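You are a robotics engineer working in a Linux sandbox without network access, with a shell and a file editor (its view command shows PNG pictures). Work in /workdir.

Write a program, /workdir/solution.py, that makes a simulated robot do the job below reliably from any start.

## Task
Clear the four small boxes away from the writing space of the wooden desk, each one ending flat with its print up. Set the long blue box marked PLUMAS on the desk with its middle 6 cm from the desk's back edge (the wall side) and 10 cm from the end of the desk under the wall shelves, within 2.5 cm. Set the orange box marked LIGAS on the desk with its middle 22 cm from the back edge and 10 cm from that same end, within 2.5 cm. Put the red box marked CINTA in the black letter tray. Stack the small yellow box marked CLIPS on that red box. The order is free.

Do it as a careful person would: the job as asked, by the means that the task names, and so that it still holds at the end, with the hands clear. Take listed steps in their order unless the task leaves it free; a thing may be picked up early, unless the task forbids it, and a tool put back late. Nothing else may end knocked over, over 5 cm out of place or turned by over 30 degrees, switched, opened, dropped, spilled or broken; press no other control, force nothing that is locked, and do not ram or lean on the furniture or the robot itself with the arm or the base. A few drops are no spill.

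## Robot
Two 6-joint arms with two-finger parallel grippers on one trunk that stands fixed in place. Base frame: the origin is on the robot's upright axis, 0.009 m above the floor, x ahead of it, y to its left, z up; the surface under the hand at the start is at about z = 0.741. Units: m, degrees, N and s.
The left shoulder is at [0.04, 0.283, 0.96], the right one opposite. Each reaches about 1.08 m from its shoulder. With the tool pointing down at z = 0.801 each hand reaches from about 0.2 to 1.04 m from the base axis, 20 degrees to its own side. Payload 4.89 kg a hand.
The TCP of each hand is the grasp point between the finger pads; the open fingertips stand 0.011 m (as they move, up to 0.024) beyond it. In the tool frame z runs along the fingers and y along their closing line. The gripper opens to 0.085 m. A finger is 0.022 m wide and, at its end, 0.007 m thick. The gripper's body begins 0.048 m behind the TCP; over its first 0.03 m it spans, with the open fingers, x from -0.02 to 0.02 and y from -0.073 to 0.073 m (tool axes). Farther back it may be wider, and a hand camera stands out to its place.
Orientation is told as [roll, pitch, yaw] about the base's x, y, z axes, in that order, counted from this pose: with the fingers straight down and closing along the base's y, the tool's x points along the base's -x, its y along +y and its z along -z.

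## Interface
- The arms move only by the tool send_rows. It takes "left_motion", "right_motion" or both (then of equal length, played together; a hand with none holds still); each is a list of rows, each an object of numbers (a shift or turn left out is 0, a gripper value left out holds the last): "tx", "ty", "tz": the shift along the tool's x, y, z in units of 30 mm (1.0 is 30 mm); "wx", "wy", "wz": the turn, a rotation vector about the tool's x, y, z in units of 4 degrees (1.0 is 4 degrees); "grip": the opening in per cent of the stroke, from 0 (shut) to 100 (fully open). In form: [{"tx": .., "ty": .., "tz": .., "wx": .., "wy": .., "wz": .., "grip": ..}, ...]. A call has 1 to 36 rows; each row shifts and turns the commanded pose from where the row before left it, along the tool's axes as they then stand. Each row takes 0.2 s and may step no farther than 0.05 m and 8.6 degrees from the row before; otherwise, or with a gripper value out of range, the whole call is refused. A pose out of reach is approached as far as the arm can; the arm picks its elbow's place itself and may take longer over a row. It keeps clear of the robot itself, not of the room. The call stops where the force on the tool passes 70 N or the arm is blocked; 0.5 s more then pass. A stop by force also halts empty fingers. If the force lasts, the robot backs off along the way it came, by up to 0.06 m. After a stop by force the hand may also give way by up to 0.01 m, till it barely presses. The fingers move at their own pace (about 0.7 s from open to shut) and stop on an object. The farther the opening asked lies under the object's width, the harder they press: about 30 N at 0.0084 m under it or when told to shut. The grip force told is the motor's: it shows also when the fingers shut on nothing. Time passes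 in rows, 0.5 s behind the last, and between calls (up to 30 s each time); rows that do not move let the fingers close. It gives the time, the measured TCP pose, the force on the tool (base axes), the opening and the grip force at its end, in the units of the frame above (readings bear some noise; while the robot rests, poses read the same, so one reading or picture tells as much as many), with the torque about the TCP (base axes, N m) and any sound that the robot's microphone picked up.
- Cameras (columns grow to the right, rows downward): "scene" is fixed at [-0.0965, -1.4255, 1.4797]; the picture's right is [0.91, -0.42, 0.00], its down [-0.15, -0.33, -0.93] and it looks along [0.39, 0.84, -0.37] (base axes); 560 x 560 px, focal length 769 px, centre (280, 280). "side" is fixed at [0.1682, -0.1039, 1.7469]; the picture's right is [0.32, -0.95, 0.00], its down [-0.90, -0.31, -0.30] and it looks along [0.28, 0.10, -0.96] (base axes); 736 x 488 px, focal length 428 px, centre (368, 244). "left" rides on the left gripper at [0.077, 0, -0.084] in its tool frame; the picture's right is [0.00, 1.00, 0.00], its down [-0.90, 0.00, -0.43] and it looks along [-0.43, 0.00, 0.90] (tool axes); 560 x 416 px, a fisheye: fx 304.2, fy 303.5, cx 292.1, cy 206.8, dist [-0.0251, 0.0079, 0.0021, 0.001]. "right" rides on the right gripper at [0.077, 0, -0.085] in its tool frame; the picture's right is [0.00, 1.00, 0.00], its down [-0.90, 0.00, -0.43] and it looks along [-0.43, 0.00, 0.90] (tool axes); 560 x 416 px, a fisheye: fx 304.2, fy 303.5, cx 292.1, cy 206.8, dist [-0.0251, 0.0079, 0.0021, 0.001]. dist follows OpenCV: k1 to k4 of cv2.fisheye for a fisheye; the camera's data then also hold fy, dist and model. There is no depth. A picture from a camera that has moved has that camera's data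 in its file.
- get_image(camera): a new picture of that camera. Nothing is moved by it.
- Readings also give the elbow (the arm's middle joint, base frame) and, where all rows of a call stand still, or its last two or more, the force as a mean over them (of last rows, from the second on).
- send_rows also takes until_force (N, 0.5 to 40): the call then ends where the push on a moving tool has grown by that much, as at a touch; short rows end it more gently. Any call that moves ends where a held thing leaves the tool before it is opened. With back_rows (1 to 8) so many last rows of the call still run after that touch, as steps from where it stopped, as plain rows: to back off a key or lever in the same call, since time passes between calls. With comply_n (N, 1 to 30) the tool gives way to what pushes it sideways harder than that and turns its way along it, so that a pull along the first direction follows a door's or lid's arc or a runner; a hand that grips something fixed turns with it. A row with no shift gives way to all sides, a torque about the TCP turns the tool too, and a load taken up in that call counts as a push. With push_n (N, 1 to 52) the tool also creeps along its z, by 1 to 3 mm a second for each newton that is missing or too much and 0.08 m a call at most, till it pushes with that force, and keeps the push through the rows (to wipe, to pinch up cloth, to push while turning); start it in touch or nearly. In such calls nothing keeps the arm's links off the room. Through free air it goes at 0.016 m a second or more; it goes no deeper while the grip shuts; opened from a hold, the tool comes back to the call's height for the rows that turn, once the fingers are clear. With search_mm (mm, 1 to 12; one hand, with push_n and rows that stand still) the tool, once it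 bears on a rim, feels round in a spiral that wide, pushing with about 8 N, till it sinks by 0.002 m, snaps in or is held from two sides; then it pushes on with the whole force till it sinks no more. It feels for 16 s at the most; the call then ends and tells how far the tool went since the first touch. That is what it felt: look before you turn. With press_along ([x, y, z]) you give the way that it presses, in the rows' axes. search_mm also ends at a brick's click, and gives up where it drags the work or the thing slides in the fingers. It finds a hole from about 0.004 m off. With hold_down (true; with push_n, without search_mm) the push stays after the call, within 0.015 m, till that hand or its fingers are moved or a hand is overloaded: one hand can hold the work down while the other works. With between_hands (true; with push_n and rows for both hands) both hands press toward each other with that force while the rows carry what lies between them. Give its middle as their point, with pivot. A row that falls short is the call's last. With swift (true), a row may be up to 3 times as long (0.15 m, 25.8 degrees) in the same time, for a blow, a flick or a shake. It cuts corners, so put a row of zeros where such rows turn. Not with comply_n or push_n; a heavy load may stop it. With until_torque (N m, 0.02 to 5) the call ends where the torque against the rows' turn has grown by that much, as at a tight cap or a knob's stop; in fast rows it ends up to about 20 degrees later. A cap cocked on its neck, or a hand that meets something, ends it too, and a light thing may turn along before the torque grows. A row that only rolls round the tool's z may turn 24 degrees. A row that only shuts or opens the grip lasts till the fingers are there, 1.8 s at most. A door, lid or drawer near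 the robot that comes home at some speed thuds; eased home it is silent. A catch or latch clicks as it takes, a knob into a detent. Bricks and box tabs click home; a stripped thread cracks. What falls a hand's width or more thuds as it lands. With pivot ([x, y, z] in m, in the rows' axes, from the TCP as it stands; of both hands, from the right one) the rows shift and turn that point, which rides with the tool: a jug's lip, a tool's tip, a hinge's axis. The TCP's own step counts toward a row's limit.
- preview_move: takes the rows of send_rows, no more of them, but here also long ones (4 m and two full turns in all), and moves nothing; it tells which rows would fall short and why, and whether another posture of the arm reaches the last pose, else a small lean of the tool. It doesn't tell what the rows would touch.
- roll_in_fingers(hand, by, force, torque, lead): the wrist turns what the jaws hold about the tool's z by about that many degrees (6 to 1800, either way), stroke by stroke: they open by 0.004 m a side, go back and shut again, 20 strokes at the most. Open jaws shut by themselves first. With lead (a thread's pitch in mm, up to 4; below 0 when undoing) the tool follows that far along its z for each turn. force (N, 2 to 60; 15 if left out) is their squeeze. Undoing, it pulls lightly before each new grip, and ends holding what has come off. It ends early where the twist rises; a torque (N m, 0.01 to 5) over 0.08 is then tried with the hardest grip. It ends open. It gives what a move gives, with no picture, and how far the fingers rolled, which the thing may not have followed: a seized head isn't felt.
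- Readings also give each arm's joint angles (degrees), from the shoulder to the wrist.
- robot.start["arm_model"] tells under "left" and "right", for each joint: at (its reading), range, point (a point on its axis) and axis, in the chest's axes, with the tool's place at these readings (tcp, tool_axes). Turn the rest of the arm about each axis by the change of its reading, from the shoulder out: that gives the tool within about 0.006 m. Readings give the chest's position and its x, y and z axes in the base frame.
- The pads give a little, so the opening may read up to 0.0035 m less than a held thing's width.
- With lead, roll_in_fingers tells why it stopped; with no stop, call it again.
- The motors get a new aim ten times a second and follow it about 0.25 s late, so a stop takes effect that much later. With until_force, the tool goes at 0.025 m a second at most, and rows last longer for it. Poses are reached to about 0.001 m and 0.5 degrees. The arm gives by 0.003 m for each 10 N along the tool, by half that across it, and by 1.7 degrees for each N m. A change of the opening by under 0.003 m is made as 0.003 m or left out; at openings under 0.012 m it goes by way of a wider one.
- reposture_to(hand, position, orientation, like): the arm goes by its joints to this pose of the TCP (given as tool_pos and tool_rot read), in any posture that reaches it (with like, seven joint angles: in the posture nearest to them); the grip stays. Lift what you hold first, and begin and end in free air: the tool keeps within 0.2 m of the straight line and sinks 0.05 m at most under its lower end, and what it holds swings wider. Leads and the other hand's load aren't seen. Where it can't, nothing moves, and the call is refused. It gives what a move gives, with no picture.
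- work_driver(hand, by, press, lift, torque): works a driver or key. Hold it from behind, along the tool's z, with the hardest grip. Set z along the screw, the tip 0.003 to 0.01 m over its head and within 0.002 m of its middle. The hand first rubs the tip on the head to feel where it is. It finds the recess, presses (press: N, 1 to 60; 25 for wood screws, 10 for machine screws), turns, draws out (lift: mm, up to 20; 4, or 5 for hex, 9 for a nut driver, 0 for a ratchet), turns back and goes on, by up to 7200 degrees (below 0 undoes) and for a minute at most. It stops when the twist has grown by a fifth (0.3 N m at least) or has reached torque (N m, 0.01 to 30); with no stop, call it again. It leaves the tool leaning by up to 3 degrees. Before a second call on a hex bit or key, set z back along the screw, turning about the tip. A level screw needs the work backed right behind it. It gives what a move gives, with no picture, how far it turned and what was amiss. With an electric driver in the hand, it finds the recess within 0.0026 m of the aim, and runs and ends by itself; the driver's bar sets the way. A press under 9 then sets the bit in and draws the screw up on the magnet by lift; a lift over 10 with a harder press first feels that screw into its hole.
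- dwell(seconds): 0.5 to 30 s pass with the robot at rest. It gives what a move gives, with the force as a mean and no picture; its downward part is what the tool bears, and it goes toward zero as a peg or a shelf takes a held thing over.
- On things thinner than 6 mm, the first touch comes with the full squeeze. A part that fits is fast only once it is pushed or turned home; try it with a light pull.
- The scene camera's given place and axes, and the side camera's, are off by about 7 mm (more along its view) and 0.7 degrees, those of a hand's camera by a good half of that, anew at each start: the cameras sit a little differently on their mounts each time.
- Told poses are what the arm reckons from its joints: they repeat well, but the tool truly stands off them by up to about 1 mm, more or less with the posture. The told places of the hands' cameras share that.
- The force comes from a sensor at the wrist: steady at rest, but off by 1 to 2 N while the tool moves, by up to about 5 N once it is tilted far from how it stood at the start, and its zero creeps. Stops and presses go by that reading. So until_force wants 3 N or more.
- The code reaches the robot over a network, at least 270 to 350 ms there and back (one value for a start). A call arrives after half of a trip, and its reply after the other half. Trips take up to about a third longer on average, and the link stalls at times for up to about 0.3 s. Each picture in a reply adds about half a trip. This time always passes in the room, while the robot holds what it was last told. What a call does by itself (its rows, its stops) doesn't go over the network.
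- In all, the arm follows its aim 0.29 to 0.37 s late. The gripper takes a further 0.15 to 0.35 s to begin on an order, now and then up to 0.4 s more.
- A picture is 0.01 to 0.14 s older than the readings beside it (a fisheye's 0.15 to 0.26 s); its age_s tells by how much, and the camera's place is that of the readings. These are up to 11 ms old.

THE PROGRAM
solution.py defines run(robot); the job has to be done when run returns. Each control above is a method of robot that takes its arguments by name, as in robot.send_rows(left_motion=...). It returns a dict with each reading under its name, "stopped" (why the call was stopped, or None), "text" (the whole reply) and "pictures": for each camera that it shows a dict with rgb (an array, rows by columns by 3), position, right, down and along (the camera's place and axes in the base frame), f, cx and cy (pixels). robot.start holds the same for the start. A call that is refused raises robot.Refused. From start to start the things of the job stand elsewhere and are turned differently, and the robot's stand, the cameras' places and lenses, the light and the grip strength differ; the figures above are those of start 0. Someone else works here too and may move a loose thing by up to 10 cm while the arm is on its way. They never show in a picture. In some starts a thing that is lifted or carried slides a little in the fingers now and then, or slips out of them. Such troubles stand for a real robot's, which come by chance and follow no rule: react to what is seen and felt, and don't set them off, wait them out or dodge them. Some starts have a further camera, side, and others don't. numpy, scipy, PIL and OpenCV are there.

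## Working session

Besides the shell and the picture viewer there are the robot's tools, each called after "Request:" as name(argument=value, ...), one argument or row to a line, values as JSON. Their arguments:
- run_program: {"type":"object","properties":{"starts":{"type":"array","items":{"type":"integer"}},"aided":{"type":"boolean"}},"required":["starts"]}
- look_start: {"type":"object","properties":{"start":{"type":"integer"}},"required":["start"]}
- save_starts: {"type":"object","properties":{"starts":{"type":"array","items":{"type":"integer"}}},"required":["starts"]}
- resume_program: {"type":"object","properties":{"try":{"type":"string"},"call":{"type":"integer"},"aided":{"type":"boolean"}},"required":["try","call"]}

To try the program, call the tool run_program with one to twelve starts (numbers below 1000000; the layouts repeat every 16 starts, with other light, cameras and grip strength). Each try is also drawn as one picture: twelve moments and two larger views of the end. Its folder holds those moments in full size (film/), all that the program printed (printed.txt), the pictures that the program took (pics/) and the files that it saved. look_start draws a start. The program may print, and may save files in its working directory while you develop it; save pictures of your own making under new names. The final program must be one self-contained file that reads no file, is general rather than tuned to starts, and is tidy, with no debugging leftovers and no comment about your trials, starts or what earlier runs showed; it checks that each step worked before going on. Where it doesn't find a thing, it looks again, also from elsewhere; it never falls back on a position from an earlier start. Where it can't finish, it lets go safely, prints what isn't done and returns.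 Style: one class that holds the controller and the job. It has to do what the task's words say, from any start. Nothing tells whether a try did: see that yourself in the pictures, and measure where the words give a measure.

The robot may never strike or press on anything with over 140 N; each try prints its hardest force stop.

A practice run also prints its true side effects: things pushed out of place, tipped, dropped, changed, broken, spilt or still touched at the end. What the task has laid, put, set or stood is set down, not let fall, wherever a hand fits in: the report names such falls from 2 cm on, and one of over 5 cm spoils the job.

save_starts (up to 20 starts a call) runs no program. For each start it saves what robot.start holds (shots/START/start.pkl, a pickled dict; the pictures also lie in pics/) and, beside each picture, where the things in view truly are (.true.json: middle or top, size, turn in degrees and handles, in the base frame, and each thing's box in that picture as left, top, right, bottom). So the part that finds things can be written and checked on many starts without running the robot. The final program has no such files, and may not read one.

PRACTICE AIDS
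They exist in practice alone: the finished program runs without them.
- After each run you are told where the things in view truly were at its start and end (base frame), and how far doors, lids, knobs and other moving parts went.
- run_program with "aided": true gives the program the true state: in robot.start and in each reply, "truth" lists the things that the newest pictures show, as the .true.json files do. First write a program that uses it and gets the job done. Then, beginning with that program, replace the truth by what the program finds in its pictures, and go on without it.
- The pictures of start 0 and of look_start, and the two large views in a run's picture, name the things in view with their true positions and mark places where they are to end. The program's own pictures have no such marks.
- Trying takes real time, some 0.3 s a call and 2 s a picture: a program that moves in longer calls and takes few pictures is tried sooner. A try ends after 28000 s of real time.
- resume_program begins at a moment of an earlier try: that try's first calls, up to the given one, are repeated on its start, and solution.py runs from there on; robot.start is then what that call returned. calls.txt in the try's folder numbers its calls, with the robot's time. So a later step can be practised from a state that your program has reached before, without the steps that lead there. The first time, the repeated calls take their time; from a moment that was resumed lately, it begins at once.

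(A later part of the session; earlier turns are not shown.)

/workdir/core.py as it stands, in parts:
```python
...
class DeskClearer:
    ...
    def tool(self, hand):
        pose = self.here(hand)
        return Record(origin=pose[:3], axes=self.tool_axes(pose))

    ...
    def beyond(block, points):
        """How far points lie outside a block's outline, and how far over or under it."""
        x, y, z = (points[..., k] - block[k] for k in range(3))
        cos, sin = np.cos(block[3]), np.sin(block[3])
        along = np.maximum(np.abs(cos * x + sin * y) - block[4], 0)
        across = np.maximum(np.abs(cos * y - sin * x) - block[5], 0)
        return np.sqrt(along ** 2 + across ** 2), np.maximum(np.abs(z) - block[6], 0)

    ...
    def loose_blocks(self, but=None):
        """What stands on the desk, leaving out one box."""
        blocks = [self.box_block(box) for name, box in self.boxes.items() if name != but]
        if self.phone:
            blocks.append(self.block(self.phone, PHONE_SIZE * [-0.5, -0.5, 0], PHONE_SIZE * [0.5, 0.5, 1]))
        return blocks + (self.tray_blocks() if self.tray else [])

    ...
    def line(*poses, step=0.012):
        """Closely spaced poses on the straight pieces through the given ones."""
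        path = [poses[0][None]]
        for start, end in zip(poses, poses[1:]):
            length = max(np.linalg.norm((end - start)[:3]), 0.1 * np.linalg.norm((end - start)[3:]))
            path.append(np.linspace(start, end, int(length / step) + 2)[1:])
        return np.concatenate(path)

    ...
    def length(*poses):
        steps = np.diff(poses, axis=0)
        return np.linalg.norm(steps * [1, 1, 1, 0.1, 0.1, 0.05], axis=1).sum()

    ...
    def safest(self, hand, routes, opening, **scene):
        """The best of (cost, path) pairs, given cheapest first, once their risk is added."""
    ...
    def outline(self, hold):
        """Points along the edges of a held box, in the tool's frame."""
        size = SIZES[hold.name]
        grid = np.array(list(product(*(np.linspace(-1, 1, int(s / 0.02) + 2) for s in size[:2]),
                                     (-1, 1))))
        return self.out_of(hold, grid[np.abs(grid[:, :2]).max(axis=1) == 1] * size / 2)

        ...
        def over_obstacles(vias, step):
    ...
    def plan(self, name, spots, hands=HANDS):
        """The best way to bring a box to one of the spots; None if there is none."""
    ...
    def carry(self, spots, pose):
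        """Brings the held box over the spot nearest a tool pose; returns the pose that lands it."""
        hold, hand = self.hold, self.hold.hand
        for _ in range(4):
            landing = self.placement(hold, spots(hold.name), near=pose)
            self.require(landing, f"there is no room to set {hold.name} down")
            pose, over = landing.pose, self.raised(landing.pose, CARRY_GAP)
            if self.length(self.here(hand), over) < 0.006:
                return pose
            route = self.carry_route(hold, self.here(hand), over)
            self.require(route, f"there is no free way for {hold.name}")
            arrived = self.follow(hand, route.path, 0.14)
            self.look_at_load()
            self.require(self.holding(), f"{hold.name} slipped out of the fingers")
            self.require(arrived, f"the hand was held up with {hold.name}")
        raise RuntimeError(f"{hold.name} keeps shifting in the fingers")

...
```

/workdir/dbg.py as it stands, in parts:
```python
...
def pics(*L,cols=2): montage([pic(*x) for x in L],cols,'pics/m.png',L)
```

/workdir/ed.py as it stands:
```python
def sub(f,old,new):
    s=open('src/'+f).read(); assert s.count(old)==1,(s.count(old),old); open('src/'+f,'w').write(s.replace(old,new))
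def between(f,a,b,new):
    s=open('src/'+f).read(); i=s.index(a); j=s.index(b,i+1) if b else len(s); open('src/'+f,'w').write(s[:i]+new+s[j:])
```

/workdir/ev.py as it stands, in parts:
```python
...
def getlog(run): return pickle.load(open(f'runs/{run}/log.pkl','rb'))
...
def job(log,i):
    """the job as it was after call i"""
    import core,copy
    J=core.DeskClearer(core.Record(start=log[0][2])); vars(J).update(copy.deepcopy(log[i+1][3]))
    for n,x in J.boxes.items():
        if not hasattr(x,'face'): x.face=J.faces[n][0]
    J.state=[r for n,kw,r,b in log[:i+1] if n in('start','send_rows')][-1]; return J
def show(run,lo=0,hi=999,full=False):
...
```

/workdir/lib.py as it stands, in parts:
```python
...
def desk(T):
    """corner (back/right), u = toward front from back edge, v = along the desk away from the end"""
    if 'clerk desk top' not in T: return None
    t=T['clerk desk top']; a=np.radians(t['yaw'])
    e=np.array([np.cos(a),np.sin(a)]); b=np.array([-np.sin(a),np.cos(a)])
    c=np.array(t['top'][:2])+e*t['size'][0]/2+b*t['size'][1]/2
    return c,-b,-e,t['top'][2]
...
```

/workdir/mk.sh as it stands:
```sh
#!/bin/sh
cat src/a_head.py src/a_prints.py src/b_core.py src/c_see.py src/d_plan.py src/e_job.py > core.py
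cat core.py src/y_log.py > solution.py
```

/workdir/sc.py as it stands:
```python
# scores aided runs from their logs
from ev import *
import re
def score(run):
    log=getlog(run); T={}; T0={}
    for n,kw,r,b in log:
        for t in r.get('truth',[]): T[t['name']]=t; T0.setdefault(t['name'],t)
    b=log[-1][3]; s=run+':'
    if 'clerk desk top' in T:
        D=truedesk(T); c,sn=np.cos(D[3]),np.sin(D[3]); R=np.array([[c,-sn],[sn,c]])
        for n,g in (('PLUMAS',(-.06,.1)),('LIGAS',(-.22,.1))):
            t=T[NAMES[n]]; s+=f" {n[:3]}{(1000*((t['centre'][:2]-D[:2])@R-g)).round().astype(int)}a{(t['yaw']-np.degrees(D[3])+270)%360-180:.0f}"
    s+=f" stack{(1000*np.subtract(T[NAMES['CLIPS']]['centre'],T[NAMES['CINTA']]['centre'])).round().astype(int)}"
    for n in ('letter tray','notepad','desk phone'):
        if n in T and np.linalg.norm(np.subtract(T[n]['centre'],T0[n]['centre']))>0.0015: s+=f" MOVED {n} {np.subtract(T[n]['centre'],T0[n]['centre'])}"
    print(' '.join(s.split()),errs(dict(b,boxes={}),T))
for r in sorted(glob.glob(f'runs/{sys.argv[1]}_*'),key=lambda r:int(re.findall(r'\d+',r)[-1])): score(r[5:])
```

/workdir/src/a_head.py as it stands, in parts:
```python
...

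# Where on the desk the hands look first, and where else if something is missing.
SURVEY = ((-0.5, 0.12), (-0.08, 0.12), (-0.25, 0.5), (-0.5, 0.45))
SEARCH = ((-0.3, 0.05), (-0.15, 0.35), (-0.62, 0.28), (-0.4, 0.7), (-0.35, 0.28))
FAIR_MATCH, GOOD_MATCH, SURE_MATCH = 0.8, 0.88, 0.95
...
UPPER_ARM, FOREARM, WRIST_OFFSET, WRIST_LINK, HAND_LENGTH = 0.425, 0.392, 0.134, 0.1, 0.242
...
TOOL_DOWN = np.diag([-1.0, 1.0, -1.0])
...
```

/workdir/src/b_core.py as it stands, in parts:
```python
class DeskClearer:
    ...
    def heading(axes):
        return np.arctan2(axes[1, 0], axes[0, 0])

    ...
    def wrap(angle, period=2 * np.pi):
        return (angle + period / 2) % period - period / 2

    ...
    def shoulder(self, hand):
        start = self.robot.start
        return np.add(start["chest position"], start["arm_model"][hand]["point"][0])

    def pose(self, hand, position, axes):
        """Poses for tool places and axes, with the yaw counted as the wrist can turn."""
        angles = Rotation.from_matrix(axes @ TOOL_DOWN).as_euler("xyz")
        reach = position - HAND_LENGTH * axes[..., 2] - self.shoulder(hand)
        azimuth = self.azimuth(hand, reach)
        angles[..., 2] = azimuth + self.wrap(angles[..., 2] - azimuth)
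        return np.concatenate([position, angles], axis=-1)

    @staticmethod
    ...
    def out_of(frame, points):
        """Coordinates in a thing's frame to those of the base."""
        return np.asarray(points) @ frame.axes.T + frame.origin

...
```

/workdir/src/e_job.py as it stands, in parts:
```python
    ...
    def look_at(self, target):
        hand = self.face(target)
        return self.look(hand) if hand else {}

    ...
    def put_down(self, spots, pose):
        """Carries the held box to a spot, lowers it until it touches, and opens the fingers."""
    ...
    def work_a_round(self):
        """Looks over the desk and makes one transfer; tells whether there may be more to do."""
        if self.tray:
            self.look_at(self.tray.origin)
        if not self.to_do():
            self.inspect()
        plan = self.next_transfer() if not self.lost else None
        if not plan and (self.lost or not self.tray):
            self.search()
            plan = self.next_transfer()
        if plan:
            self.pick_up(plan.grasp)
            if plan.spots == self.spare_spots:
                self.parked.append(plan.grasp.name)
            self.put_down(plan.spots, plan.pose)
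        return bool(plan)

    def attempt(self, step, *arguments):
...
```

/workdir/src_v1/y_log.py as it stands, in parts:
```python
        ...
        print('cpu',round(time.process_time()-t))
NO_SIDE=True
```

```bash
cd /workdir && python - <<'E'
from ed import *
sub('e_job.py','''        """Looks over the desk and makes one transfer; tells whether there may be more to do."""
        if self.tray:
            self.look_at(self.tray.origin)
''','''        """Makes one transfer and looks over the desk; tells whether there may be more to do."""
''')
sub('e_job.py','''            self.put_down(plan.spots, plan.pose)
''','''            self.put_down(plan.spots, plan.pose)
            self.look_at(self.out_of(self.desk, [*OVERVIEW, 0]))
''')
sub('a_head.py','''# Where on the desk the hands look first, and where else if something is missing.
''','''# Where on the desk the hands look: first, after each transfer, and if something is missing.
''')
sub('a_head.py','SEARCH = (','OVERVIEW = (-0.3, 0.3)\nSEARCH = (')
sub('b_core.py','''        angles = Rotation.from_matrix(axes @ TOOL_DOWN).as_euler("xyz")
        reach = position - HAND_LENGTH * axes[..., 2] - self.shoulder(hand)
        azimuth = self.azimuth(hand, reach)
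        angles[..., 2] = azimuth + self.wrap(angles[..., 2] - azimuth)
        return np.concatenate([position, angles], axis=-1)
''','''        turned = axes @ TOOL_DOWN
        azimuth = self.azimuth(hand, position - HAND_LENGTH * axes[..., 2] - self.shoulder(hand))
        roll = np.arctan2(turned[..., 2, 1], turned[..., 2, 2])
        pitch = -np.arcsin(np.clip(turned[..., 2, 0], -1, 1))
        yaw = azimuth + self.wrap(self.heading(turned) - azimuth)
        return np.concatenate([position, np.stack([roll, pitch, yaw], axis=-1)], axis=-1)
''')
sub('b_core.py','np.arctan2(axes[1, 0], axes[0, 0])','np.arctan2(axes[..., 1, 0], axes[..., 0, 0])')
E
./mk.sh; python - <<'E'
from dbg import *
for run in ('014_start7','014_start11'):
    log=ev.getlog(run); last=None
    for i,(n,kw,r,b) in enumerate(log):
        t=[t for t in r.get('truth',[]) if t['name']=='letter tray']
        if t:
            c=np.array(t[0]['centre'])
            if last is not None and np.abs(c-last).max()>.0005: print(run,i,n,c-last)
            last=c
ev.show('014_start7',20,297)
E
```

```text
014_start7 25 send_rows [0.    0.    0.001]
014_start7 207 send_rows [ 0.     0.    -0.001]
014_start7 263 send_rows [-0.006  0.     0.   ]
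014_start11 141 send_rows [0.001 0.    0.   ]
24 l 10 [0.64  0.085 0.867] [  0   0 103] w 0.0692 10.9 F [0.1, -0.8, -0.8]   CINTA:0.64 0.085 0.863 104.0 0.0 
25 l 2 [0.639 0.085 0.867] [  0   0 103] w 0.0844 0.0 F [-0.1, -0.8, -0.3]   CINTA:0.659 0.0 0.775 -78.0 180.0 
47 r 32 [ 0.517 -0.009  0.873] [  0  42 -85] w 0.0492 0.1 F [-1.8, -1.9, 0.3]  in row 9 (right hand): the held thing left  PLUMAS:0.51 0.01 0.77 -85.0 0.0 
70 r 29 [ 0.543 -0.019  0.858] [  0  42 -85] w 0.0492 0.1 F [-1.1, -1.2, 0.1]  in row 10 (right hand): the held thing lef  PLUMAS:0.521 0.005 0.77 -85.0 0.0 
93 r 30 [ 0.919 -0.031  0.804] [  0  42 -85] w 0.0544 13.0 F [-2.1, -1.4, -0.3]   PLUMAS:0.918 -0.025 0.788 -85.0 1.0 
96 r 11 [ 0.919 -0.033  0.786] [  0  42 -85] w 0.0544 13.3 F [-1.4, -0.8, 1.2]  in row 10 (right hand): the force on the t  PLUMAS:0.918 -0.027 0.77 -85.0 0.0 
118 r 24 [ 0.759 -0.042  0.802] [  0  15 -85] w 0.074 12.6 F [-1.2, -1.3, -0.7]   LIGAS:0.759 -0.04 0.798 -86.0 0.0 
120 r 10 [ 0.759 -0.041  0.784] [  0  15 -85] w 0.074 12.7 F [-0.9, -1.2, 0.8]  in row 9 (right hand): the force on the to  LIGAS:0.759 -0.04 0.781 -85.0 0.0 
140 l 22 [ 0.425 -0.004  0.829] [  0 -48 -85] w 0.0788 10.0 F [2.6, -2.1, -0.1]   CINTA:0.426 -0.011 0.811 5.0 90.0 
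143 l 11 [ 0.425 -0.     0.811] [  0 -48 -85] w 0.0788 10.8 F [2.2, -2.2, 0.1]  in row 10 (left hand): the force on the to  CINTA:0.426 -0.007 0.793 4.0 90.0 
164 r 33 [0.526 0.184 0.883] [  0   8 -38] w 0.0748 0.0 F [-0.3, -0.2, -0.2]  in row 21 (right hand): the held thing lef  CINTA:0.493 0.195 0.782 38.0 7.0 
185 l 13 [0.703 0.219 0.801] [0 0 5] w 0.0688 10.3 F [0.1, -0.4, 0.3]   CINTA:0.705 0.219 0.798 5.0 1.0 
188 l 11 [0.702 0.22  0.782] [0 0 4] w 0.0688 9.9 F [-0.4, -0.2, 0.5]  in row 10 (left hand): the force on the to  CINTA:0.703 0.22 0.779 5.0 0.0 
206 l 32 [0.662 0.21  0.845] [0 0 4] w 0.048 18.0 F [-0.3, -0.7, -0.7]   CLIPS:0.662 0.21 0.831 4.0 1.0 
207 l 2 [0.662 0.21  0.845] [0 0 4] w 0.0624 0.0 F [-0.2, -0.7, -0.1]   CLIPS:0.632 0.2 0.797 -175.0 92.0 
208 l 2 [0.662 0.21  0.845] [0 0 4] w 0.0424 0.0 F [-0.1, -0.8, 0.0]   CLIPS:0.633 0.2 0.797 -116.0 90.0 
261 l 2 [0.619 0.201 0.82 ] [   0   42 -175] w 0.048 18.1 F [1.2, -0.6, 1.3]   CLIPS:0.633 0.202 0.797 82.0 90.0 
263 l 35 [0.549 0.242 0.852] [   0    6 -102] w 0.042 0.5 F [0.5, 0.0, -0.1]  in row 15 (left hand): the held thing left  CLIPS:0.569 0.248 0.775 67.0 0.0 tray:0.7 0.223 0.79 -85.0 0.0 
281 l 24 [0.699 0.219 0.837] [ 0 15 94] w 0.07 17.9 F [1.2, -1.2, -0.8]   CLIPS:0.699 0.217 0.827 -176.0 0.0 
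283 l 10 [0.698 0.218 0.82 ] [ 0 15 94] w 0.07 17.6 F [1.5, -1.2, 0.9]  in row 9 (left hand): the force on the too  CLIPS:0.698 0.216 0.809 -176.0 1.0 
```

```bash
cd /workdir && python - <<'E'
from dbg import *
log=ev.getlog('014_start7')
for lo,hi in ((38,52),(254,267)):
    print([(i,log[i][0][:4]) for i in range(lo,hi)])
pics(('014_start7',39),('014_start7',44),('014_start7',48),('014_start7',255),('014_start7',260),('014_start7',264),cols=3)
for i in (47,263):
    J=ev.job(log,i-1); h=J.hold.hand; t=J.tool(h); o,A=t.origin,t.axes
    for k,r in enumerate(log[i][1][h+'_motion'][:17],1):
        o=o+A@np.array([r['tx'],r['ty'],r['tz']])*.03; A=A@Rotation.from_rotvec(np.radians(4*np.array([r['wx'],r['wy'],r['wz']]))).as_matrix()
        P=J.outline(J.hold)@A.T+o
        if k%2: print(k,o,'foot',round((P[:,2].min()-J.desk.origin[2])*1000),'gap',[int(1000*np.hypot(*J.beyond(b,P)).min()) for b in J.loose_blocks(J.hold.name)])
E
```

```text
[(38, 'send'), (39, 'get_'), (40, 'send'), (41, 'send'), (42, 'get_'), (43, 'send'), (44, 'get_'), (45, 'send'), (46, 'prev'), (47, 'send'), (48, 'get_'), (49, 'send'), (50, 'prev'), (51, 'send')]
[(254, 'get_'), (255, 'send'), (256, 'send'), (257, 'get_'), (258, 'prev'), (259, 'send'), (260, 'get_'), (261, 'send'), (262, 'prev'), (263, 'send'), (264, 'get_'), (265, 'send'), (266, 'send')]Traceback (most recent call last):
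  File "<stdin>", line 5, in <module>
  File "/workdir/dbg.py", line 26, in pics
    def pics(*L,cols=2): montage([pic(*x) for x in L],cols,'pics/m.png',L)
                                  ~~~^^^^
  File "/workdir/dbg.py", line 22, in pic
    log=log or ev.getlog(run); p=list(log[i][2]['pictures'].values())[0]; im=p['rgb'].copy()
                                 ~~~~~~~~~~~~~~~~~~~~~~~~~~~~~~~~~~~~^^^
IndexError: list index out of range
```

View /workdir/pics/m.png

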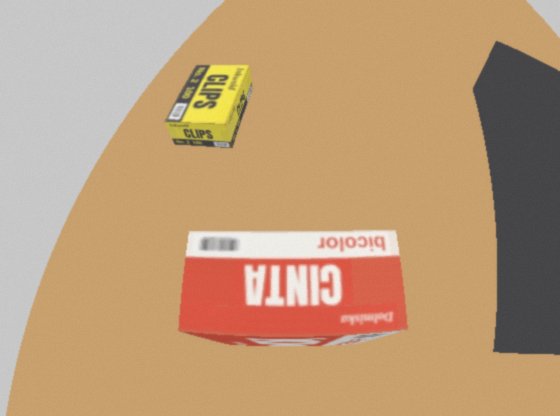

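```bash
cd /workdir && python - <<'E'
from dbg import *
log=ev.getlog('014_start7')
pics(('014_start7',39),('014_start7',44),('014_start7',48),('014_start7',254),('014_start7',260),('014_start7',264),cols=3)
for i in (47,263):
    J=ev.job(log,i-1); h=J.hold.hand; t=J.tool(h); o,A=t.origin,t.axes
    for k,r in enumerate(log[i][1][h+'_motion'][:17],1):
        o=o+A@np.array([r['tx'],r['ty'],r['tz']])*.03; A=A@Rotation.from_rotvec(np.radians(4*np.array([r['wx'],r['wy'],r['wz']]))).as_matrix()
        P=J.outline(J.hold)@A.T+o
        if k%2: print(k,o,'foot',round((P[:,2].min()-J.desk.origin[2])*1000),'gap',[int(1000*np.hypot(*J.beyond(b,P)).min()) for b in J.loose_blocks(J.hold.name)])
E
```

```text
1 [0.499 0.027 0.791] foot 6 gap [51, 93, 86, 342, 20, 354, 210, 20, 20, 187, 20]
3 [0.506 0.012 0.809] foot 24 gap [36, 86, 92, 355, 24, 349, 225, 14, 20, 202, 14]
5 [0.509 0.006 0.836] foot 51 gap [39, 86, 94, 360, 48, 346, 231, 12, 43, 208, 11]
7 [0.512 0.001 0.864] foot 78 gap [58, 93, 102, 365, 75, 345, 236, 16, 70, 214, 16]
9 [ 0.524 -0.024  0.868] foot 83 gap [56, 87, 112, 388, 80, 335, 262, 24, 75, 240, 24]
11 [ 0.527 -0.03   0.841] foot 55 gap [29, 74, 109, 393, 56, 333, 268, 23, 51, 245, 23]
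13 [ 0.547 -0.071  0.835] foot 50 gap [24, 57, 125, 432, 80, 322, 310, 65, 77, 288, 66]
15 [ 0.579 -0.104  0.835] foot 50 gap [26, 34, 156, 465, 111, 304, 346, 101, 109, 324, 101]
17 [ 0.605 -0.099  0.843] foot 58 gap [50, 24, 183, 460, 112, 277, 343, 98, 110, 321, 99]
1 [0.619 0.201 0.825] foot 10 gap [19, 187, 273, 220, 5, 222, 104, 81, 76, 112, 96]
3 [0.616 0.203 0.844] foot 28 gap [22, 191, 277, 217, 23, 224, 101, 83, 73, 107, 95]
5 [0.604 0.209 0.846] foot 28 gap [34, 207, 294, 205, 23, 231, 90, 90, 54, 90, 91]
7 [0.593 0.216 0.848] foot 28 gap [45, 220, 310, 194, 23, 238, 80, 95, 38, 79, 89]
9 [0.581 0.223 0.849] foot 28 gap [57, 229, 326, 186, 23, 248, 72, 100, 29, 65, 88]
11 [0.57  0.23  0.854] foot 33 gap [70, 237, 341, 181, 28, 259, 66, 104, 26, 51, 88]
13 [0.558 0.236 0.853] foot 33 gap [81, 244, 352, 180, 28, 272, 59, 108, 24, 40, 90]
15 [0.547 0.243 0.852] foot 33 gap [92, 251, 358, 179, 28, 287, 52, 114, 24, 34, 94]
17 [0.535 0.25  0.85 ] foot 33 gap [101, 259, 365, 171, 28, 302, 48, 121, 24, 29, 99]
```

View /workdir/pics/m.png

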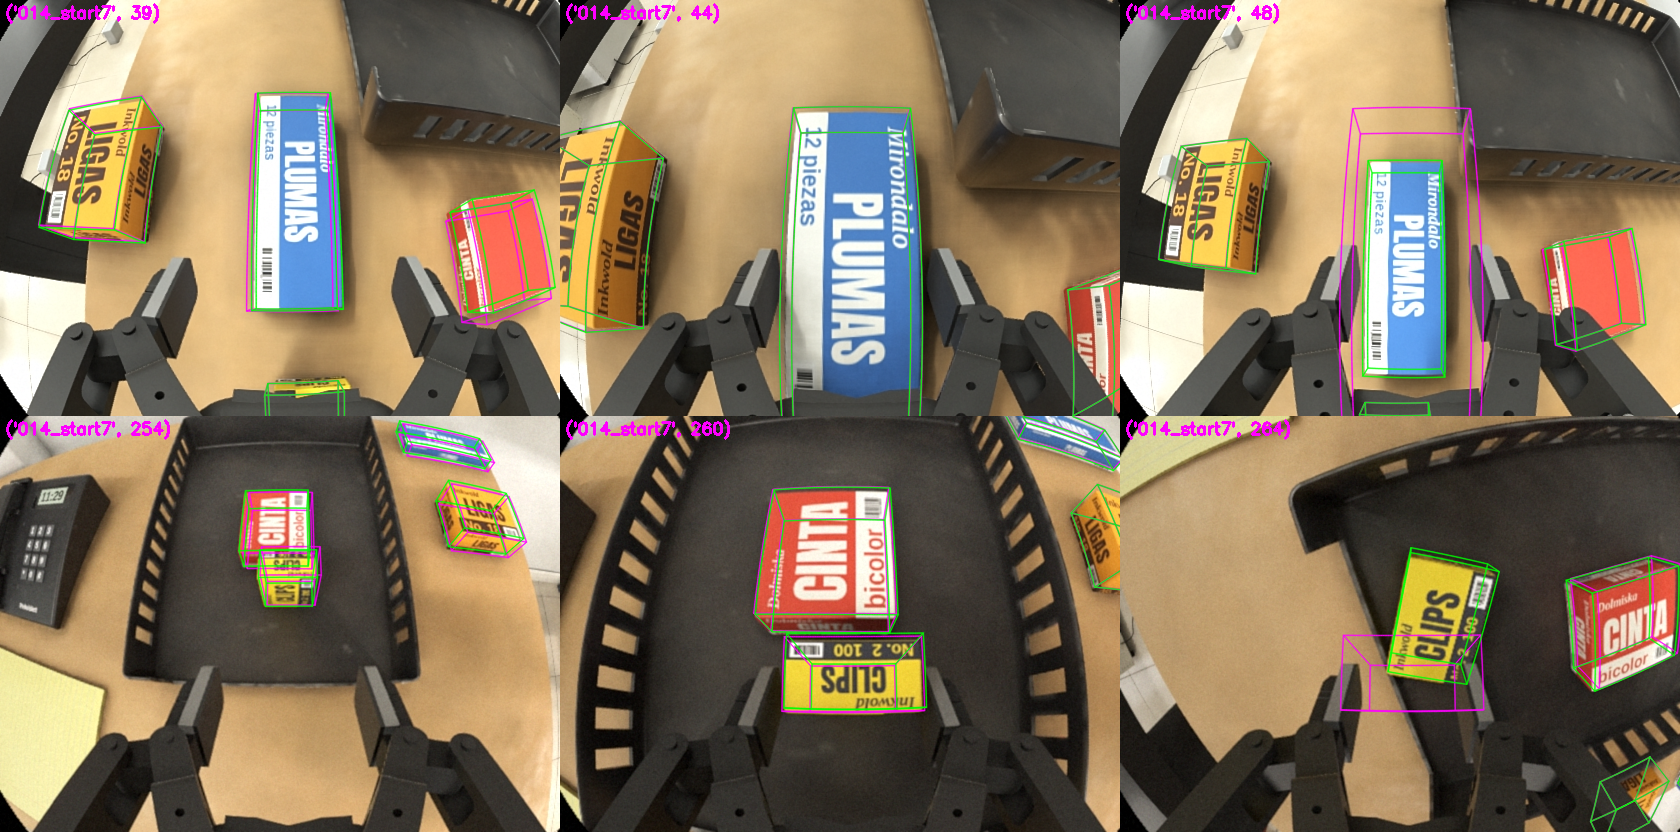

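```bash
cd /workdir && python - <<'E'
from ed import *
between('d_plan.py','        ranked = sorted(((over_obstacles(vias, 0.02)[0]','        return self.safest(hold.hand','''        longest = self.length(start, end) + 0.5
        detours = [vias for vias in detours if self.length(start, *vias, end) < longest]
        detours.sort(key=lambda vias: over_obstacles(vias, 0.02)[0])
        ranked = sorted((over_obstacles(vias, 0.005) for vias in detours[:40]), key=lambda r: r[0])
        routes = ((cost, self.line(start, *path, end)) for cost, path in ranked)
''')
between('a_head.py','The boxes are recognised','Units are metres','''The boxes are recognised by their print, the desk and the tray by their
outlines. Each transfer is planned against a model of the arms and the
furniture, the box is carried low and set down by touch, and every step is
checked with the hand's camera and repeated if it did not work. A box that has
fallen over is tipped back, a quarter turn at a time, until its print is up.

''')
E
sed -i 's/^NO_SIDE=True/NO_SIDE=False/' src/y_log.py; ./mk.sh; awk 'length>100{print FILENAME": "FNR": "length}' core.py | wc -l; python -m pyflakes core.py 2>&1 | head
(timeout 570 python fake.py "range(30,48,2)" "" > /tmp/a.txt 2>&1 & timeout 570 python fake.py "range(31,48,2)" "" > /tmp/b.txt 2>&1; wait); cat /tmp/a.txt /tmp/b.txt | sed 's/ out of the fingers//g' | cut -d'|' -f1 | cut -c1-200
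```

```text
23
python3.13: No module named pyflakes
30 30 ok 124 59s CIN89  moved PLUMAS, slip CINTA 89, moved LIGAS, slide LIGAS 
32 32 ok 127 67s CIN88 CLI89  moved CINTA, slip CINTA 89, moved PLUMAS, slip PLUMAS 18, slide PLUMAS 
34 34 ok 100 56s CIN84  moved PLUMAS, slide PLUMAS, moved LIGAS, slide CLIPS 
36 36 ok 126 49s CIN89 CLI89  slide CINTA, moved PLUMAS, slip CLIPS 19, slide CLIPS 
38 38 ok 94 42s CIN83 CLI89  slide CINTA, moved LIGAS 
40 40 ok 108 50s CIN88 CLI89  moved CLIPS, HIT31{'box CINTA'}, slide CLIPS, slip PLUMAS 18, slide PLUMAS 
42 42 ok 121 53s CIN89  slide PLUMAS, slip LIGAS 18, slide CINTA, slip CLIPS 34 
44 44 ok 118 69s CIN89  slide CINTA, moved CLIPS, moved PLUMAS, slide PLUMAS, slip CLIPS 58 
46 46 ok 93 46s CIN88  moved LIGAS 
31 31 ok 115 57s CIN89  slip PLUMAS 18, slide PLUMAS, moved LIGAS, slip LIGAS 18 
33 33 ok 108 58s CIN88 CLI88  slip CINTA 17, moved CLIPS, slip PLUMAS 18, slide LIGAS 
35 35 ok 98 41s CIN88 CLI68  moved PLUMAS, slide PLUMAS, moved CLIPS, slide LIGAS 
37 37 ok 108 62s CIN89 CLI69  moved CINTA, moved CLIPS, slip CLIPS 18 
39 39 ok 117 45s CIN88  moved CINTA, slip PLUMAS 18, slip LIGAS 17, slide LIGAS 
41 41 ok 108 53s CIN88 CLI89  moved CINTA, slip PLUMAS 18 
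43 43 ok 108 43s CIN89 CLI88  slide CINTA, slip CINTA 15, moved LIGAS, slide LIGAS 
45 45 ok 104 51s CIN88  slip CINTA 24 
47 47 ok 106 57s CIN88  moved CLIPS, slip CLIPS 33 
```

Request:
run_program(
  starts=[14,28,29,30,31,34,37,40],
  aided=true,
)

```text
start 14: the program ran to its end; ended at 230 s after 108 calls; force stops 0; side effects: none; picture: runs/015_start14/film.png
truly, at the start (base frame, m): pen box middle [0.369, -0.248, 0.766], turned -97.0 degrees; clerk desk top top [0.685, 0.701, 0.754], turned -97.0 degrees; rubber band box middle [0.402, 0.124, 0.777], turned -97.0 degrees; ink ribbon box middle [0.452, -0.02, 0.771], turned -148.0 degrees; letter tray middle [0.763, 0.046, 0.787], turned -134.0 degrees; paper clip box middle [0.312, -0.107, 0.767], turned -122.0 degrees; desk phone nine key middle [0.653, 0.352, 0.798], slid to -0.0 (shut 0.0, open 0.002); desk phone zero key middle [0.64, 0.376, 0.792], slid to -0.0 (shut 0.0, open 0.002); desk phone middle [0.691, 0.398, 0.797], turned -107.0 degrees; handset middle [0.703, 0.46, 0.82], turned -107.0 degrees; notepad middle [0.433, 0.429, 0.758], turned -17.0 degrees
truly, at the end (base frame, m): pen box middle [0.833, -0.269, 0.766], turned -96.0 degrees; clerk desk top top [0.685, 0.701, 0.754], turned -97.0 degrees; rubber band box middle [0.674, -0.25, 0.777], turned -157.0 degrees; ink ribbon box middle [0.763, 0.043, 0.775], turned -134.0 degrees; letter tray middle [0.763, 0.046, 0.787], turned -134.0 degrees; paper clip box middle [0.762, 0.044, 0.805], turned -134.0 degrees; notepad middle [0.433, 0.429, 0.758], turned -17.0 degrees; computer mouse middle [0.486, 0.775, 0.773], turned -105.0 degrees; handset middle [0.703, 0.46, 0.82], turned -107.0 degrees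; desk phone zero key middle [0.64, 0.376, 0.792], slid to -0.0 (shut 0.0, open 0.002); desk phone nine key middle [0.653, 0.352, 0.798], slid to -0.0 (shut 0.0, open 0.002); pencil middle [0.769, 0.605, 0.844], turned -35.0 degrees; pen middle [0.769, 0.574, 0.829], turned 23.0 degrees; desk phone middle [0.691, 0.398, 0.797], turned -107.0 degrees; pen middle [0.79, 0.559, 0.829], turned 85.0 degrees; marker pen middle [0.799, 0.603, 0.826], turned 10.0 degrees
truly, parts that move: desk phone nine key slides from 0 (shut) to 2 (open) mm: -0 at the start, -0 to -0 on the way, -0 at the end; desk phone zero key slides from 0 (shut) to 2 (open) mm: -0 at the start, -0 to -0 on the way, -0 at the end; top desk pedestal drawer slides from 0 (shut) to 405 (open) mm: 0 at the start, 0 to 0 on the way, 0 at the end; middle desk pedestal drawer slides from 0 (shut) to 405 (open) mm: 0 at the start, 0 to 0 on the way, 0 at the end
108 All four boxes are in their places.
109 cpu 37

start 28: the program ran to its end; ended at 247 s after 106 calls; force stops 0; side effects: none; picture: runs/015_start28/film.png
truly, at the start (base frame, m): pen box middle [0.328, 0.198, 0.756], turned -85.0 degrees; clerk desk top top [0.557, 0.873, 0.744], turned -85.0 degrees; rubber band box middle [0.324, 0.349, 0.766], turned -85.0 degrees; ink ribbon box middle [0.523, -0.101, 0.761], turned 61.0 degrees; letter tray middle [0.731, 0.241, 0.776], turned -114.0 degrees; paper clip box middle [0.42, 0.163, 0.757], turned -158.0 degrees; desk phone nine key middle [0.622, 0.613, 0.788], slid to -0.0 (shut 0.0, open 0.002); desk phone zero key middle [0.604, 0.634, 0.782], slid to -0.0 (shut 0.0, open 0.002); notepad middle [0.39, 0.642, 0.748], turned -5.0 degrees
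truly, at the end (base frame, m): pen box middle [0.912, -0.047, 0.756], turned -84.0 degrees; clerk desk top top [0.557, 0.873, 0.744], turned -85.0 degrees; rubber band box middle [0.752, -0.061, 0.766], turned -85.0 degrees; ink ribbon box middle [0.734, 0.236, 0.765], turned 66.0 degrees; letter tray middle [0.731, 0.241, 0.777], turned -114.0 degrees; paper clip box middle [0.736, 0.232, 0.795], turned -114.0 degrees; notepad middle [0.39, 0.642, 0.748], turned -5.0 degrees; desk phone zero key middle [0.604, 0.634, 0.782], slid to -0.0 (shut 0.0, open 0.002); desk phone nine key middle [0.622, 0.613, 0.788], slid to -0.0 (shut 0.0, open 0.002); handset middle [0.648, 0.729, 0.81], turned -95.0 degrees; desk phone middle [0.649, 0.666, 0.787], turned -95.0 degrees
truly, parts that move: desk phone nine key slides from 0 (shut) to 2 (open) mm: -0 at the start, -0 to -0 on the way, -0 at the end; desk phone zero key slides from 0 (shut) to 2 (open) mm: -0 at the start, -0 to -0 on the way, -0 at the end; middle desk pedestal drawer slides from 0 (shut) to 405 (open) mm: 0 at the start, 0 to 0 on the way, 0 at the end
14 Trouble: CINTA has moved.
106 All four boxes are in their places.
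107 cpu 45

start 29: the program ran to its end; ended at 216 s after 106 calls; force stops 0; side effects: none; picture: runs/015_start29/film.png
truly, at the start (base frame, m): pen box middle [0.478, 0.081, 0.768], turned -85.0 degrees; clerk desk top top [0.594, 0.905, 0.756], turned -85.0 degrees; rubber band box middle [0.387, 0.13, 0.779], turned -85.0 degrees; ink ribbon box middle [0.63, -0.097, 0.773], turned -148.0 degrees; letter tray middle [0.782, 0.215, 0.789], turned -85.0 degrees; paper clip box middle [0.564, 0.141, 0.769], turned 178.0 degrees; desk phone nine key middle [0.716, 0.565, 0.8], slid to -0.0 (shut 0.0, open 0.002); desk phone zero key middle [0.698, 0.587, 0.795], slid to -0.0 (shut 0.0, open 0.002); desk phone middle [0.743, 0.618, 0.8], turned -95.0 degrees; handset middle [0.741, 0.682, 0.822], turned -94.0 degrees; notepad middle [0.484, 0.594, 0.76], turned -5.0 degrees
truly, at the end (base frame, m): pen box middle [0.949, -0.012, 0.768], turned -99.0 degrees; clerk desk top top [0.594, 0.905, 0.756], turned -85.0 degrees; rubber band box middle [0.791, -0.026, 0.779], turned -85.0 degrees; ink ribbon box middle [0.784, 0.214, 0.777], turned -175.0 degrees; letter tray middle [0.782, 0.215, 0.789], turned -85.0 degrees; paper clip box middle [0.783, 0.215, 0.807], turned -176.0 degrees; notepad middle [0.484, 0.594, 0.76], turned -5.0 degrees; desk phone zero key middle [0.698, 0.587, 0.795], slid to -0.0 (shut 0.0, open 0.002); desk phone nine key middle [0.716, 0.565, 0.8], slid to -0.0 (shut 0.0, open 0.002); handset middle [0.741, 0.682, 0.822], turned -94.0 degrees; desk phone middle [0.743, 0.618, 0.8], turned -95.0 degrees
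truly, parts that move: desk phone nine key slides from 0 (shut) to 2 (open) mm: -0 at the start, -0 to -0 on the way, -0 at the end; desk phone zero key slides from 0 (shut) to 2 (open) mm: -0 at the start, -0 to -0 on the way, -0 at the end; top desk pedestal drawer slides from 0 (shut) to 405 (open) mm: 0 at the start, 0 to 0 on the way, 0 at the end; middle desk pedestal drawer slides from 0 (shut) to 405 (open) mm: 0 at the start, 0 to 0 on the way, 0 at the end
106 All four boxes are in their places.
107 cpu 36

start 30: the program ran to its end; ended at 222 s after 107 calls; force stops 0; side effects: none; picture: runs/015_start30/film.png
truly, at the start (base frame, m): pen box middle [0.419, -0.254, 0.76], turned -97.0 degrees; clerk desk top top [0.735, 0.694, 0.748], turned -97.0 degrees; rubber band box middle [0.451, 0.118, 0.77], turned -97.0 degrees; ink ribbon box middle [0.502, -0.027, 0.765], turned -148.0 degrees; letter tray middle [0.812, 0.04, 0.78], turned -134.0 degrees; paper clip box middle [0.361, -0.113, 0.761], turned -122.0 degrees; desk phone nine key middle [0.703, 0.346, 0.791], slid to -0.0 (shut 0.0, open 0.002); desk phone zero key middle [0.69, 0.37, 0.786], slid to -0.0 (shut 0.0, open 0.002)
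truly, at the end (base frame, m): pen box middle [0.885, -0.279, 0.76], turned -97.0 degrees; clerk desk top top [0.735, 0.694, 0.748], turned -97.0 degrees; rubber band box middle [0.726, -0.261, 0.77], turned -97.0 degrees; ink ribbon box middle [0.816, 0.037, 0.769], turned -134.0 degrees; letter tray middle [0.812, 0.04, 0.78], turned -134.0 degrees; paper clip box middle [0.818, 0.041, 0.799], turned -133.0 degrees; notepad middle [0.483, 0.423, 0.752], turned -17.0 degrees; desk phone zero key middle [0.69, 0.37, 0.786], slid to -0.0 (shut 0.0, open 0.002); handset middle [0.753, 0.454, 0.813], turned -107.0 degrees; desk phone nine key middle [0.703, 0.346, 0.791], slid to -0.0 (shut 0.0, open 0.002)
truly, parts that move: desk phone nine key slides from 0 (shut) to 2 (open) mm: -0 at the start, -0 to -0 on the way, -0 at the end; desk phone zero key slides from 0 (shut) to 2 (open) mm: -0 at the start, -0 to -0 on the way, -0 at the end
107 All four boxes are in their places.
108 cpu 33

start 31: the program ran to its end; ended at 230 s after 107 calls; force stops 0; side effects: none; picture: runs/015_start31/film.png
truly, at the start (base frame, m): pen box middle [0.319, -0.231, 0.753], turned -94.0 degrees; clerk desk top top [0.649, 0.742, 0.741], turned -94.0 degrees; rubber band box middle [0.326, 0.265, 0.763], turned -94.0 degrees; ink ribbon box middle [0.504, 0.149, 0.758], turned 48.0 degrees; letter tray middle [0.773, 0.198, 0.773], turned -1.0 degrees; paper clip box middle [0.376, -0.094, 0.754], turned 146.0 degrees; desk phone nine key middle [0.669, 0.482, 0.785], slid to -0.0 (shut 0.0, open 0.002); desk phone zero key middle [0.656, 0.506, 0.779], slid to -0.0 (shut 0.0, open 0.002); desk phone middle [0.705, 0.53, 0.784], turned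 -104.0 degrees; handset middle [0.714, 0.593, 0.807], turned -104.0 degrees
truly, at the end (base frame, m): pen box middle [0.843, -0.226, 0.753], turned -95.0 degrees; clerk desk top top [0.649, 0.742, 0.741], turned -94.0 degrees; rubber band box middle [0.684, -0.214, 0.763], turned -95.0 degrees; ink ribbon box middle [0.777, 0.197, 0.762], turned 88.0 degrees; letter tray middle [0.773, 0.198, 0.773], turned -1.0 degrees; paper clip box middle [0.778, 0.198, 0.792], turned 88.0 degrees; notepad middle [0.446, 0.55, 0.745], turned -14.0 degrees; desk phone zero key middle [0.656, 0.506, 0.779], slid to -0.0 (shut 0.0, open 0.002); desk phone nine key middle [0.669, 0.482, 0.785], slid to -0.0 (shut 0.0, open 0.002); handset middle [0.714, 0.593, 0.807], turned -104.0 degrees; computer mouse middle [0.446, 0.808, 0.76], turned -102.0 degrees; desk phone middle [0.705, 0.53, 0.784], turned -104.0 degrees; pen middle [0.775, 0.709, 0.815], turned 26.0 degrees
truly, parts that move: desk phone nine key slides from 0 (shut) to 2 (open) mm: -0 at the start, -0 to -0 on the way, -0 at the end; desk phone zero key slides from 0 (shut) to 2 (open) mm: -0 at the start, -0 to -0 on the way, -0 at the end
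107 All four boxes are in their places.
108 cpu 37

start 34: the program ran to its end; ended at 303 s after 140 calls; force stops 0; side effects: none; picture: runs/015_start34/film.png
truly, at the start (base frame, m): pen box middle [0.367, -0.149, 0.756], turned -96.0 degrees; clerk desk top top [0.765, 0.745, 0.744], turned -96.0 degrees; rubber band box middle [0.6, 0.136, 0.767], turned -96.0 degrees; ink ribbon box middle [0.616, -0.235, 0.761], turned 10.0 degrees; letter tray middle [0.857, 0.044, 0.777], turned -98.0 degrees; paper clip box middle [0.458, 0.11, 0.757], turned -91.0 degrees
truly, at the end (base frame, m): pen box middle [0.93, -0.227, 0.756], turned -97.0 degrees; rubber band box middle [0.771, -0.213, 0.767], turned -81.0 degrees; ink ribbon box middle [0.859, 0.044, 0.765], turned -8.0 degrees; letter tray middle [0.857, 0.044, 0.777], turned -98.0 degrees; paper clip box middle [0.859, 0.044, 0.795], turned -8.0 degrees; notepad middle [0.553, 0.529, 0.748], turned -16.0 degrees; computer mouse middle [0.564, 0.817, 0.763], turned -104.0 degrees; desk phone zero key middle [0.761, 0.479, 0.783], slid to -0.0 (shut 0.0, open 0.002); desk phone nine key middle [0.774, 0.454, 0.788], slid to -0.0 (shut 0.0, open 0.002)
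truly, parts that move: desk phone zero key slides from 0 (shut) to 2 (open) mm: -0 at the start, -0 to -0 on the way, -0 at the end; desk phone nine key slides from 0 (shut) to 2 (open) mm: -0 at the start, -0 to -0 on the way, -0 at the end; top desk pedestal drawer slides from 0 (shut) to 405 (open) mm: 0 at the start, 0 to 0 on the way, 0 at the end; middle desk pedestal drawer slides from 0 (shut) to 405 (open) mm: 0 at the start, 0 to 0 on the way, 0 at the end
22 Trouble: PLUMAS has moved.
80 Trouble: LIGAS slipped out of the fingers.
140 All four boxes are in their places.
141 cpu 61

start 37: the program ran to its end; ended at 219 s after 104 calls; force stops 0; side effects: none; picture: runs/015_start37/film.png
truly, at the start (base frame, m): pen box middle [0.232, -0.254, 0.755], turned -93.0 degrees; clerk desk top top [0.558, 0.708, 0.743], turned -93.0 degrees; rubber band box middle [0.344, 0.122, 0.765], turned -93.0 degrees; ink ribbon box middle [0.444, -0.174, 0.76], turned -96.0 degrees; letter tray middle [0.684, 0.137, 0.775], turned -88.0 degrees; paper clip box middle [0.329, -0.106, 0.756], turned 124.0 degrees; desk phone nine key middle [0.584, 0.403, 0.786], slid to -0.0 (shut 0.0, open 0.002); desk phone zero key middle [0.57, 0.426, 0.781], slid to -0.0 (shut 0.0, open 0.002)
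truly, at the end (base frame, m): pen box middle [0.781, -0.249, 0.755], turned -93.0 degrees; clerk desk top top [0.558, 0.708, 0.743], turned -93.0 degrees; rubber band box middle [0.62, -0.242, 0.765], turned -92.0 degrees; ink ribbon box middle [0.684, 0.137, 0.764], turned -88.0 degrees; letter tray middle [0.684, 0.137, 0.775], turned -88.0 degrees; paper clip box middle [0.683, 0.139, 0.794], turned 92.0 degrees; handset middle [0.626, 0.515, 0.808], turned -102.0 degrees; notepad middle [0.359, 0.463, 0.747], turned -13.0 degrees; desk phone zero key middle [0.57, 0.426, 0.781], slid to -0.0 (shut 0.0, open 0.002); desk phone nine key middle [0.584, 0.403, 0.786], slid to -0.0 (shut 0.0, open 0.002); pencil middle [0.681, 0.665, 0.832], turned -31.0 degrees; pen middle [0.683, 0.634, 0.817], turned 27.0 degrees; desk phone middle [0.619, 0.451, 0.786], turned -103.0 degrees; pen middle [0.706, 0.62, 0.817], turned 89.0 degrees; pencil middle [0.735, 0.631, 0.832], turned 148.0 degrees; marker pen middle [0.711, 0.665, 0.814], turned 14.0 degrees
truly, parts that move: desk phone nine key slides from 0 (shut) to 2 (open) mm: -0 at the start, -0 to -0 on the way, -0 at the end; desk phone zero key slides from 0 (shut) to 2 (open) mm: -0 at the start, -0 to -0 on the way, -0 at the end
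38 Trouble: CLIPS has moved.
104 All four boxes are in their places.
105 cpu 41

start 40: the program ran to its end; ended at 242 s after 116 calls; force stops 0; side effects: none; picture: runs/015_start40/film.png
truly, at the start (base frame, m): pen box middle [0.523, 0.158, 0.771], turned -93.0 degrees; clerk desk top top [0.746, 0.805, 0.759], turned -93.0 degrees; rubber band box middle [0.443, 0.275, 0.781], turned -93.0 degrees; ink ribbon box middle [0.655, -0.11, 0.776], turned 178.0 degrees; letter tray middle [0.889, 0.155, 0.791], turned -155.0 degrees; paper clip box middle [0.619, 0.021, 0.772], turned 179.0 degrees
truly, at the end (base frame, m): pen box middle [0.965, -0.16, 0.771], turned -94.0 degrees; clerk desk top top [0.746, 0.805, 0.759], turned -93.0 degrees; rubber band box middle [0.805, -0.15, 0.781], turned -93.0 degrees; ink ribbon box middle [0.89, 0.156, 0.78], turned -155.0 degrees; letter tray middle [0.889, 0.155, 0.791], turned -155.0 degrees; paper clip box middle [0.892, 0.153, 0.81], turned -156.0 degrees; notepad middle [0.546, 0.558, 0.763], turned -13.0 degrees; desk phone zero key middle [0.756, 0.521, 0.797], slid to -0.0 (shut 0.0, open 0.002); desk phone nine key middle [0.771, 0.497, 0.803], slid to -0.0 (shut 0.0, open 0.002); computer mouse middle [0.541, 0.865, 0.778], turned -101.0 degrees; handset middle [0.813, 0.609, 0.825], turned -103.0 degrees
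truly, parts that move: desk phone zero key slides from 0 (shut) to 2 (open) mm: -0 at the start, -0 to -0 on the way, -0 at the end; desk phone nine key slides from 0 (shut) to 2 (open) mm: -0 at the start, -0 to -0 on the way, -0 at the end; top desk pedestal drawer slides from 0 (shut) to 405 (open) mm: 0 at the start, 0 to 0 on the way, 0 at the end; middle desk pedestal drawer slides from 0 (shut) to 405 (open) mm: 0 at the start, 0 to 0 on the way, 0 at the end
19 Trouble: CINTA has moved.
116 All four boxes are in their places.
117 cpu 39
```

```bash
cd /workdir && python sc.py 015 | sed 's/ tray\[.*//'; awk 'length>100{print FNR": "length}' core.py | tr '\n' ' '
```

```text
015_start14: PLU[-2 5]a1 LIG[-3 5]a-60 stack[-1 1 30] desk[-0.1 5.1 -1.8 0.2]
015_start28: PLU[6 3]a1 LIG[5 3]a0 stack[ 2 -4 30] desk[6.2 4.5 2 0.2]
015_start29: PLU[6 6]a-14 LIG[8 5]a0 stack[-1 1 30] desk[ 7.2 7.5 -2 0.7]
015_start30: PLU[0 3]a0 LIG[0 1]a0 stack[ 2 4 30] desk[ 0.9 2.1 -3.1 0.2]
015_start31: PLU[-6 -2]a-1 LIG[-6 -1]a-1 stack[ 1 1 30] desk[-7.5 -2.7 -2 -0.5]
015_start34: PLU[-2 1]a-1 LIG[-1 -2]a15 stack[ 0 0 30] desk[-2 1.5 -1.8 -0.1]
015_start37: PLU[5 6]a0 LIG[4 5]a1 stack[-1 2 30] desk[ 5.9 4.7 -1.4 0.6]
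015_start40: PLU[ 2 -2]a-1 LIG[ 1 -1]a0 stack[ 2 -3 30] desk[ 0.9 -0.3 -1.1 -0.1]
300: 107 375: 101 405: 101 468: 104 469: 104 470: 105 471: 105 541: 101 580: 103 582: 102 648: 101 666: 102 706: 102 812: 101 886: 103 939: 103 946: 103 989: 104 1074: 103 1210: 104 1220: 103 1223: 106 1227: 103 
```

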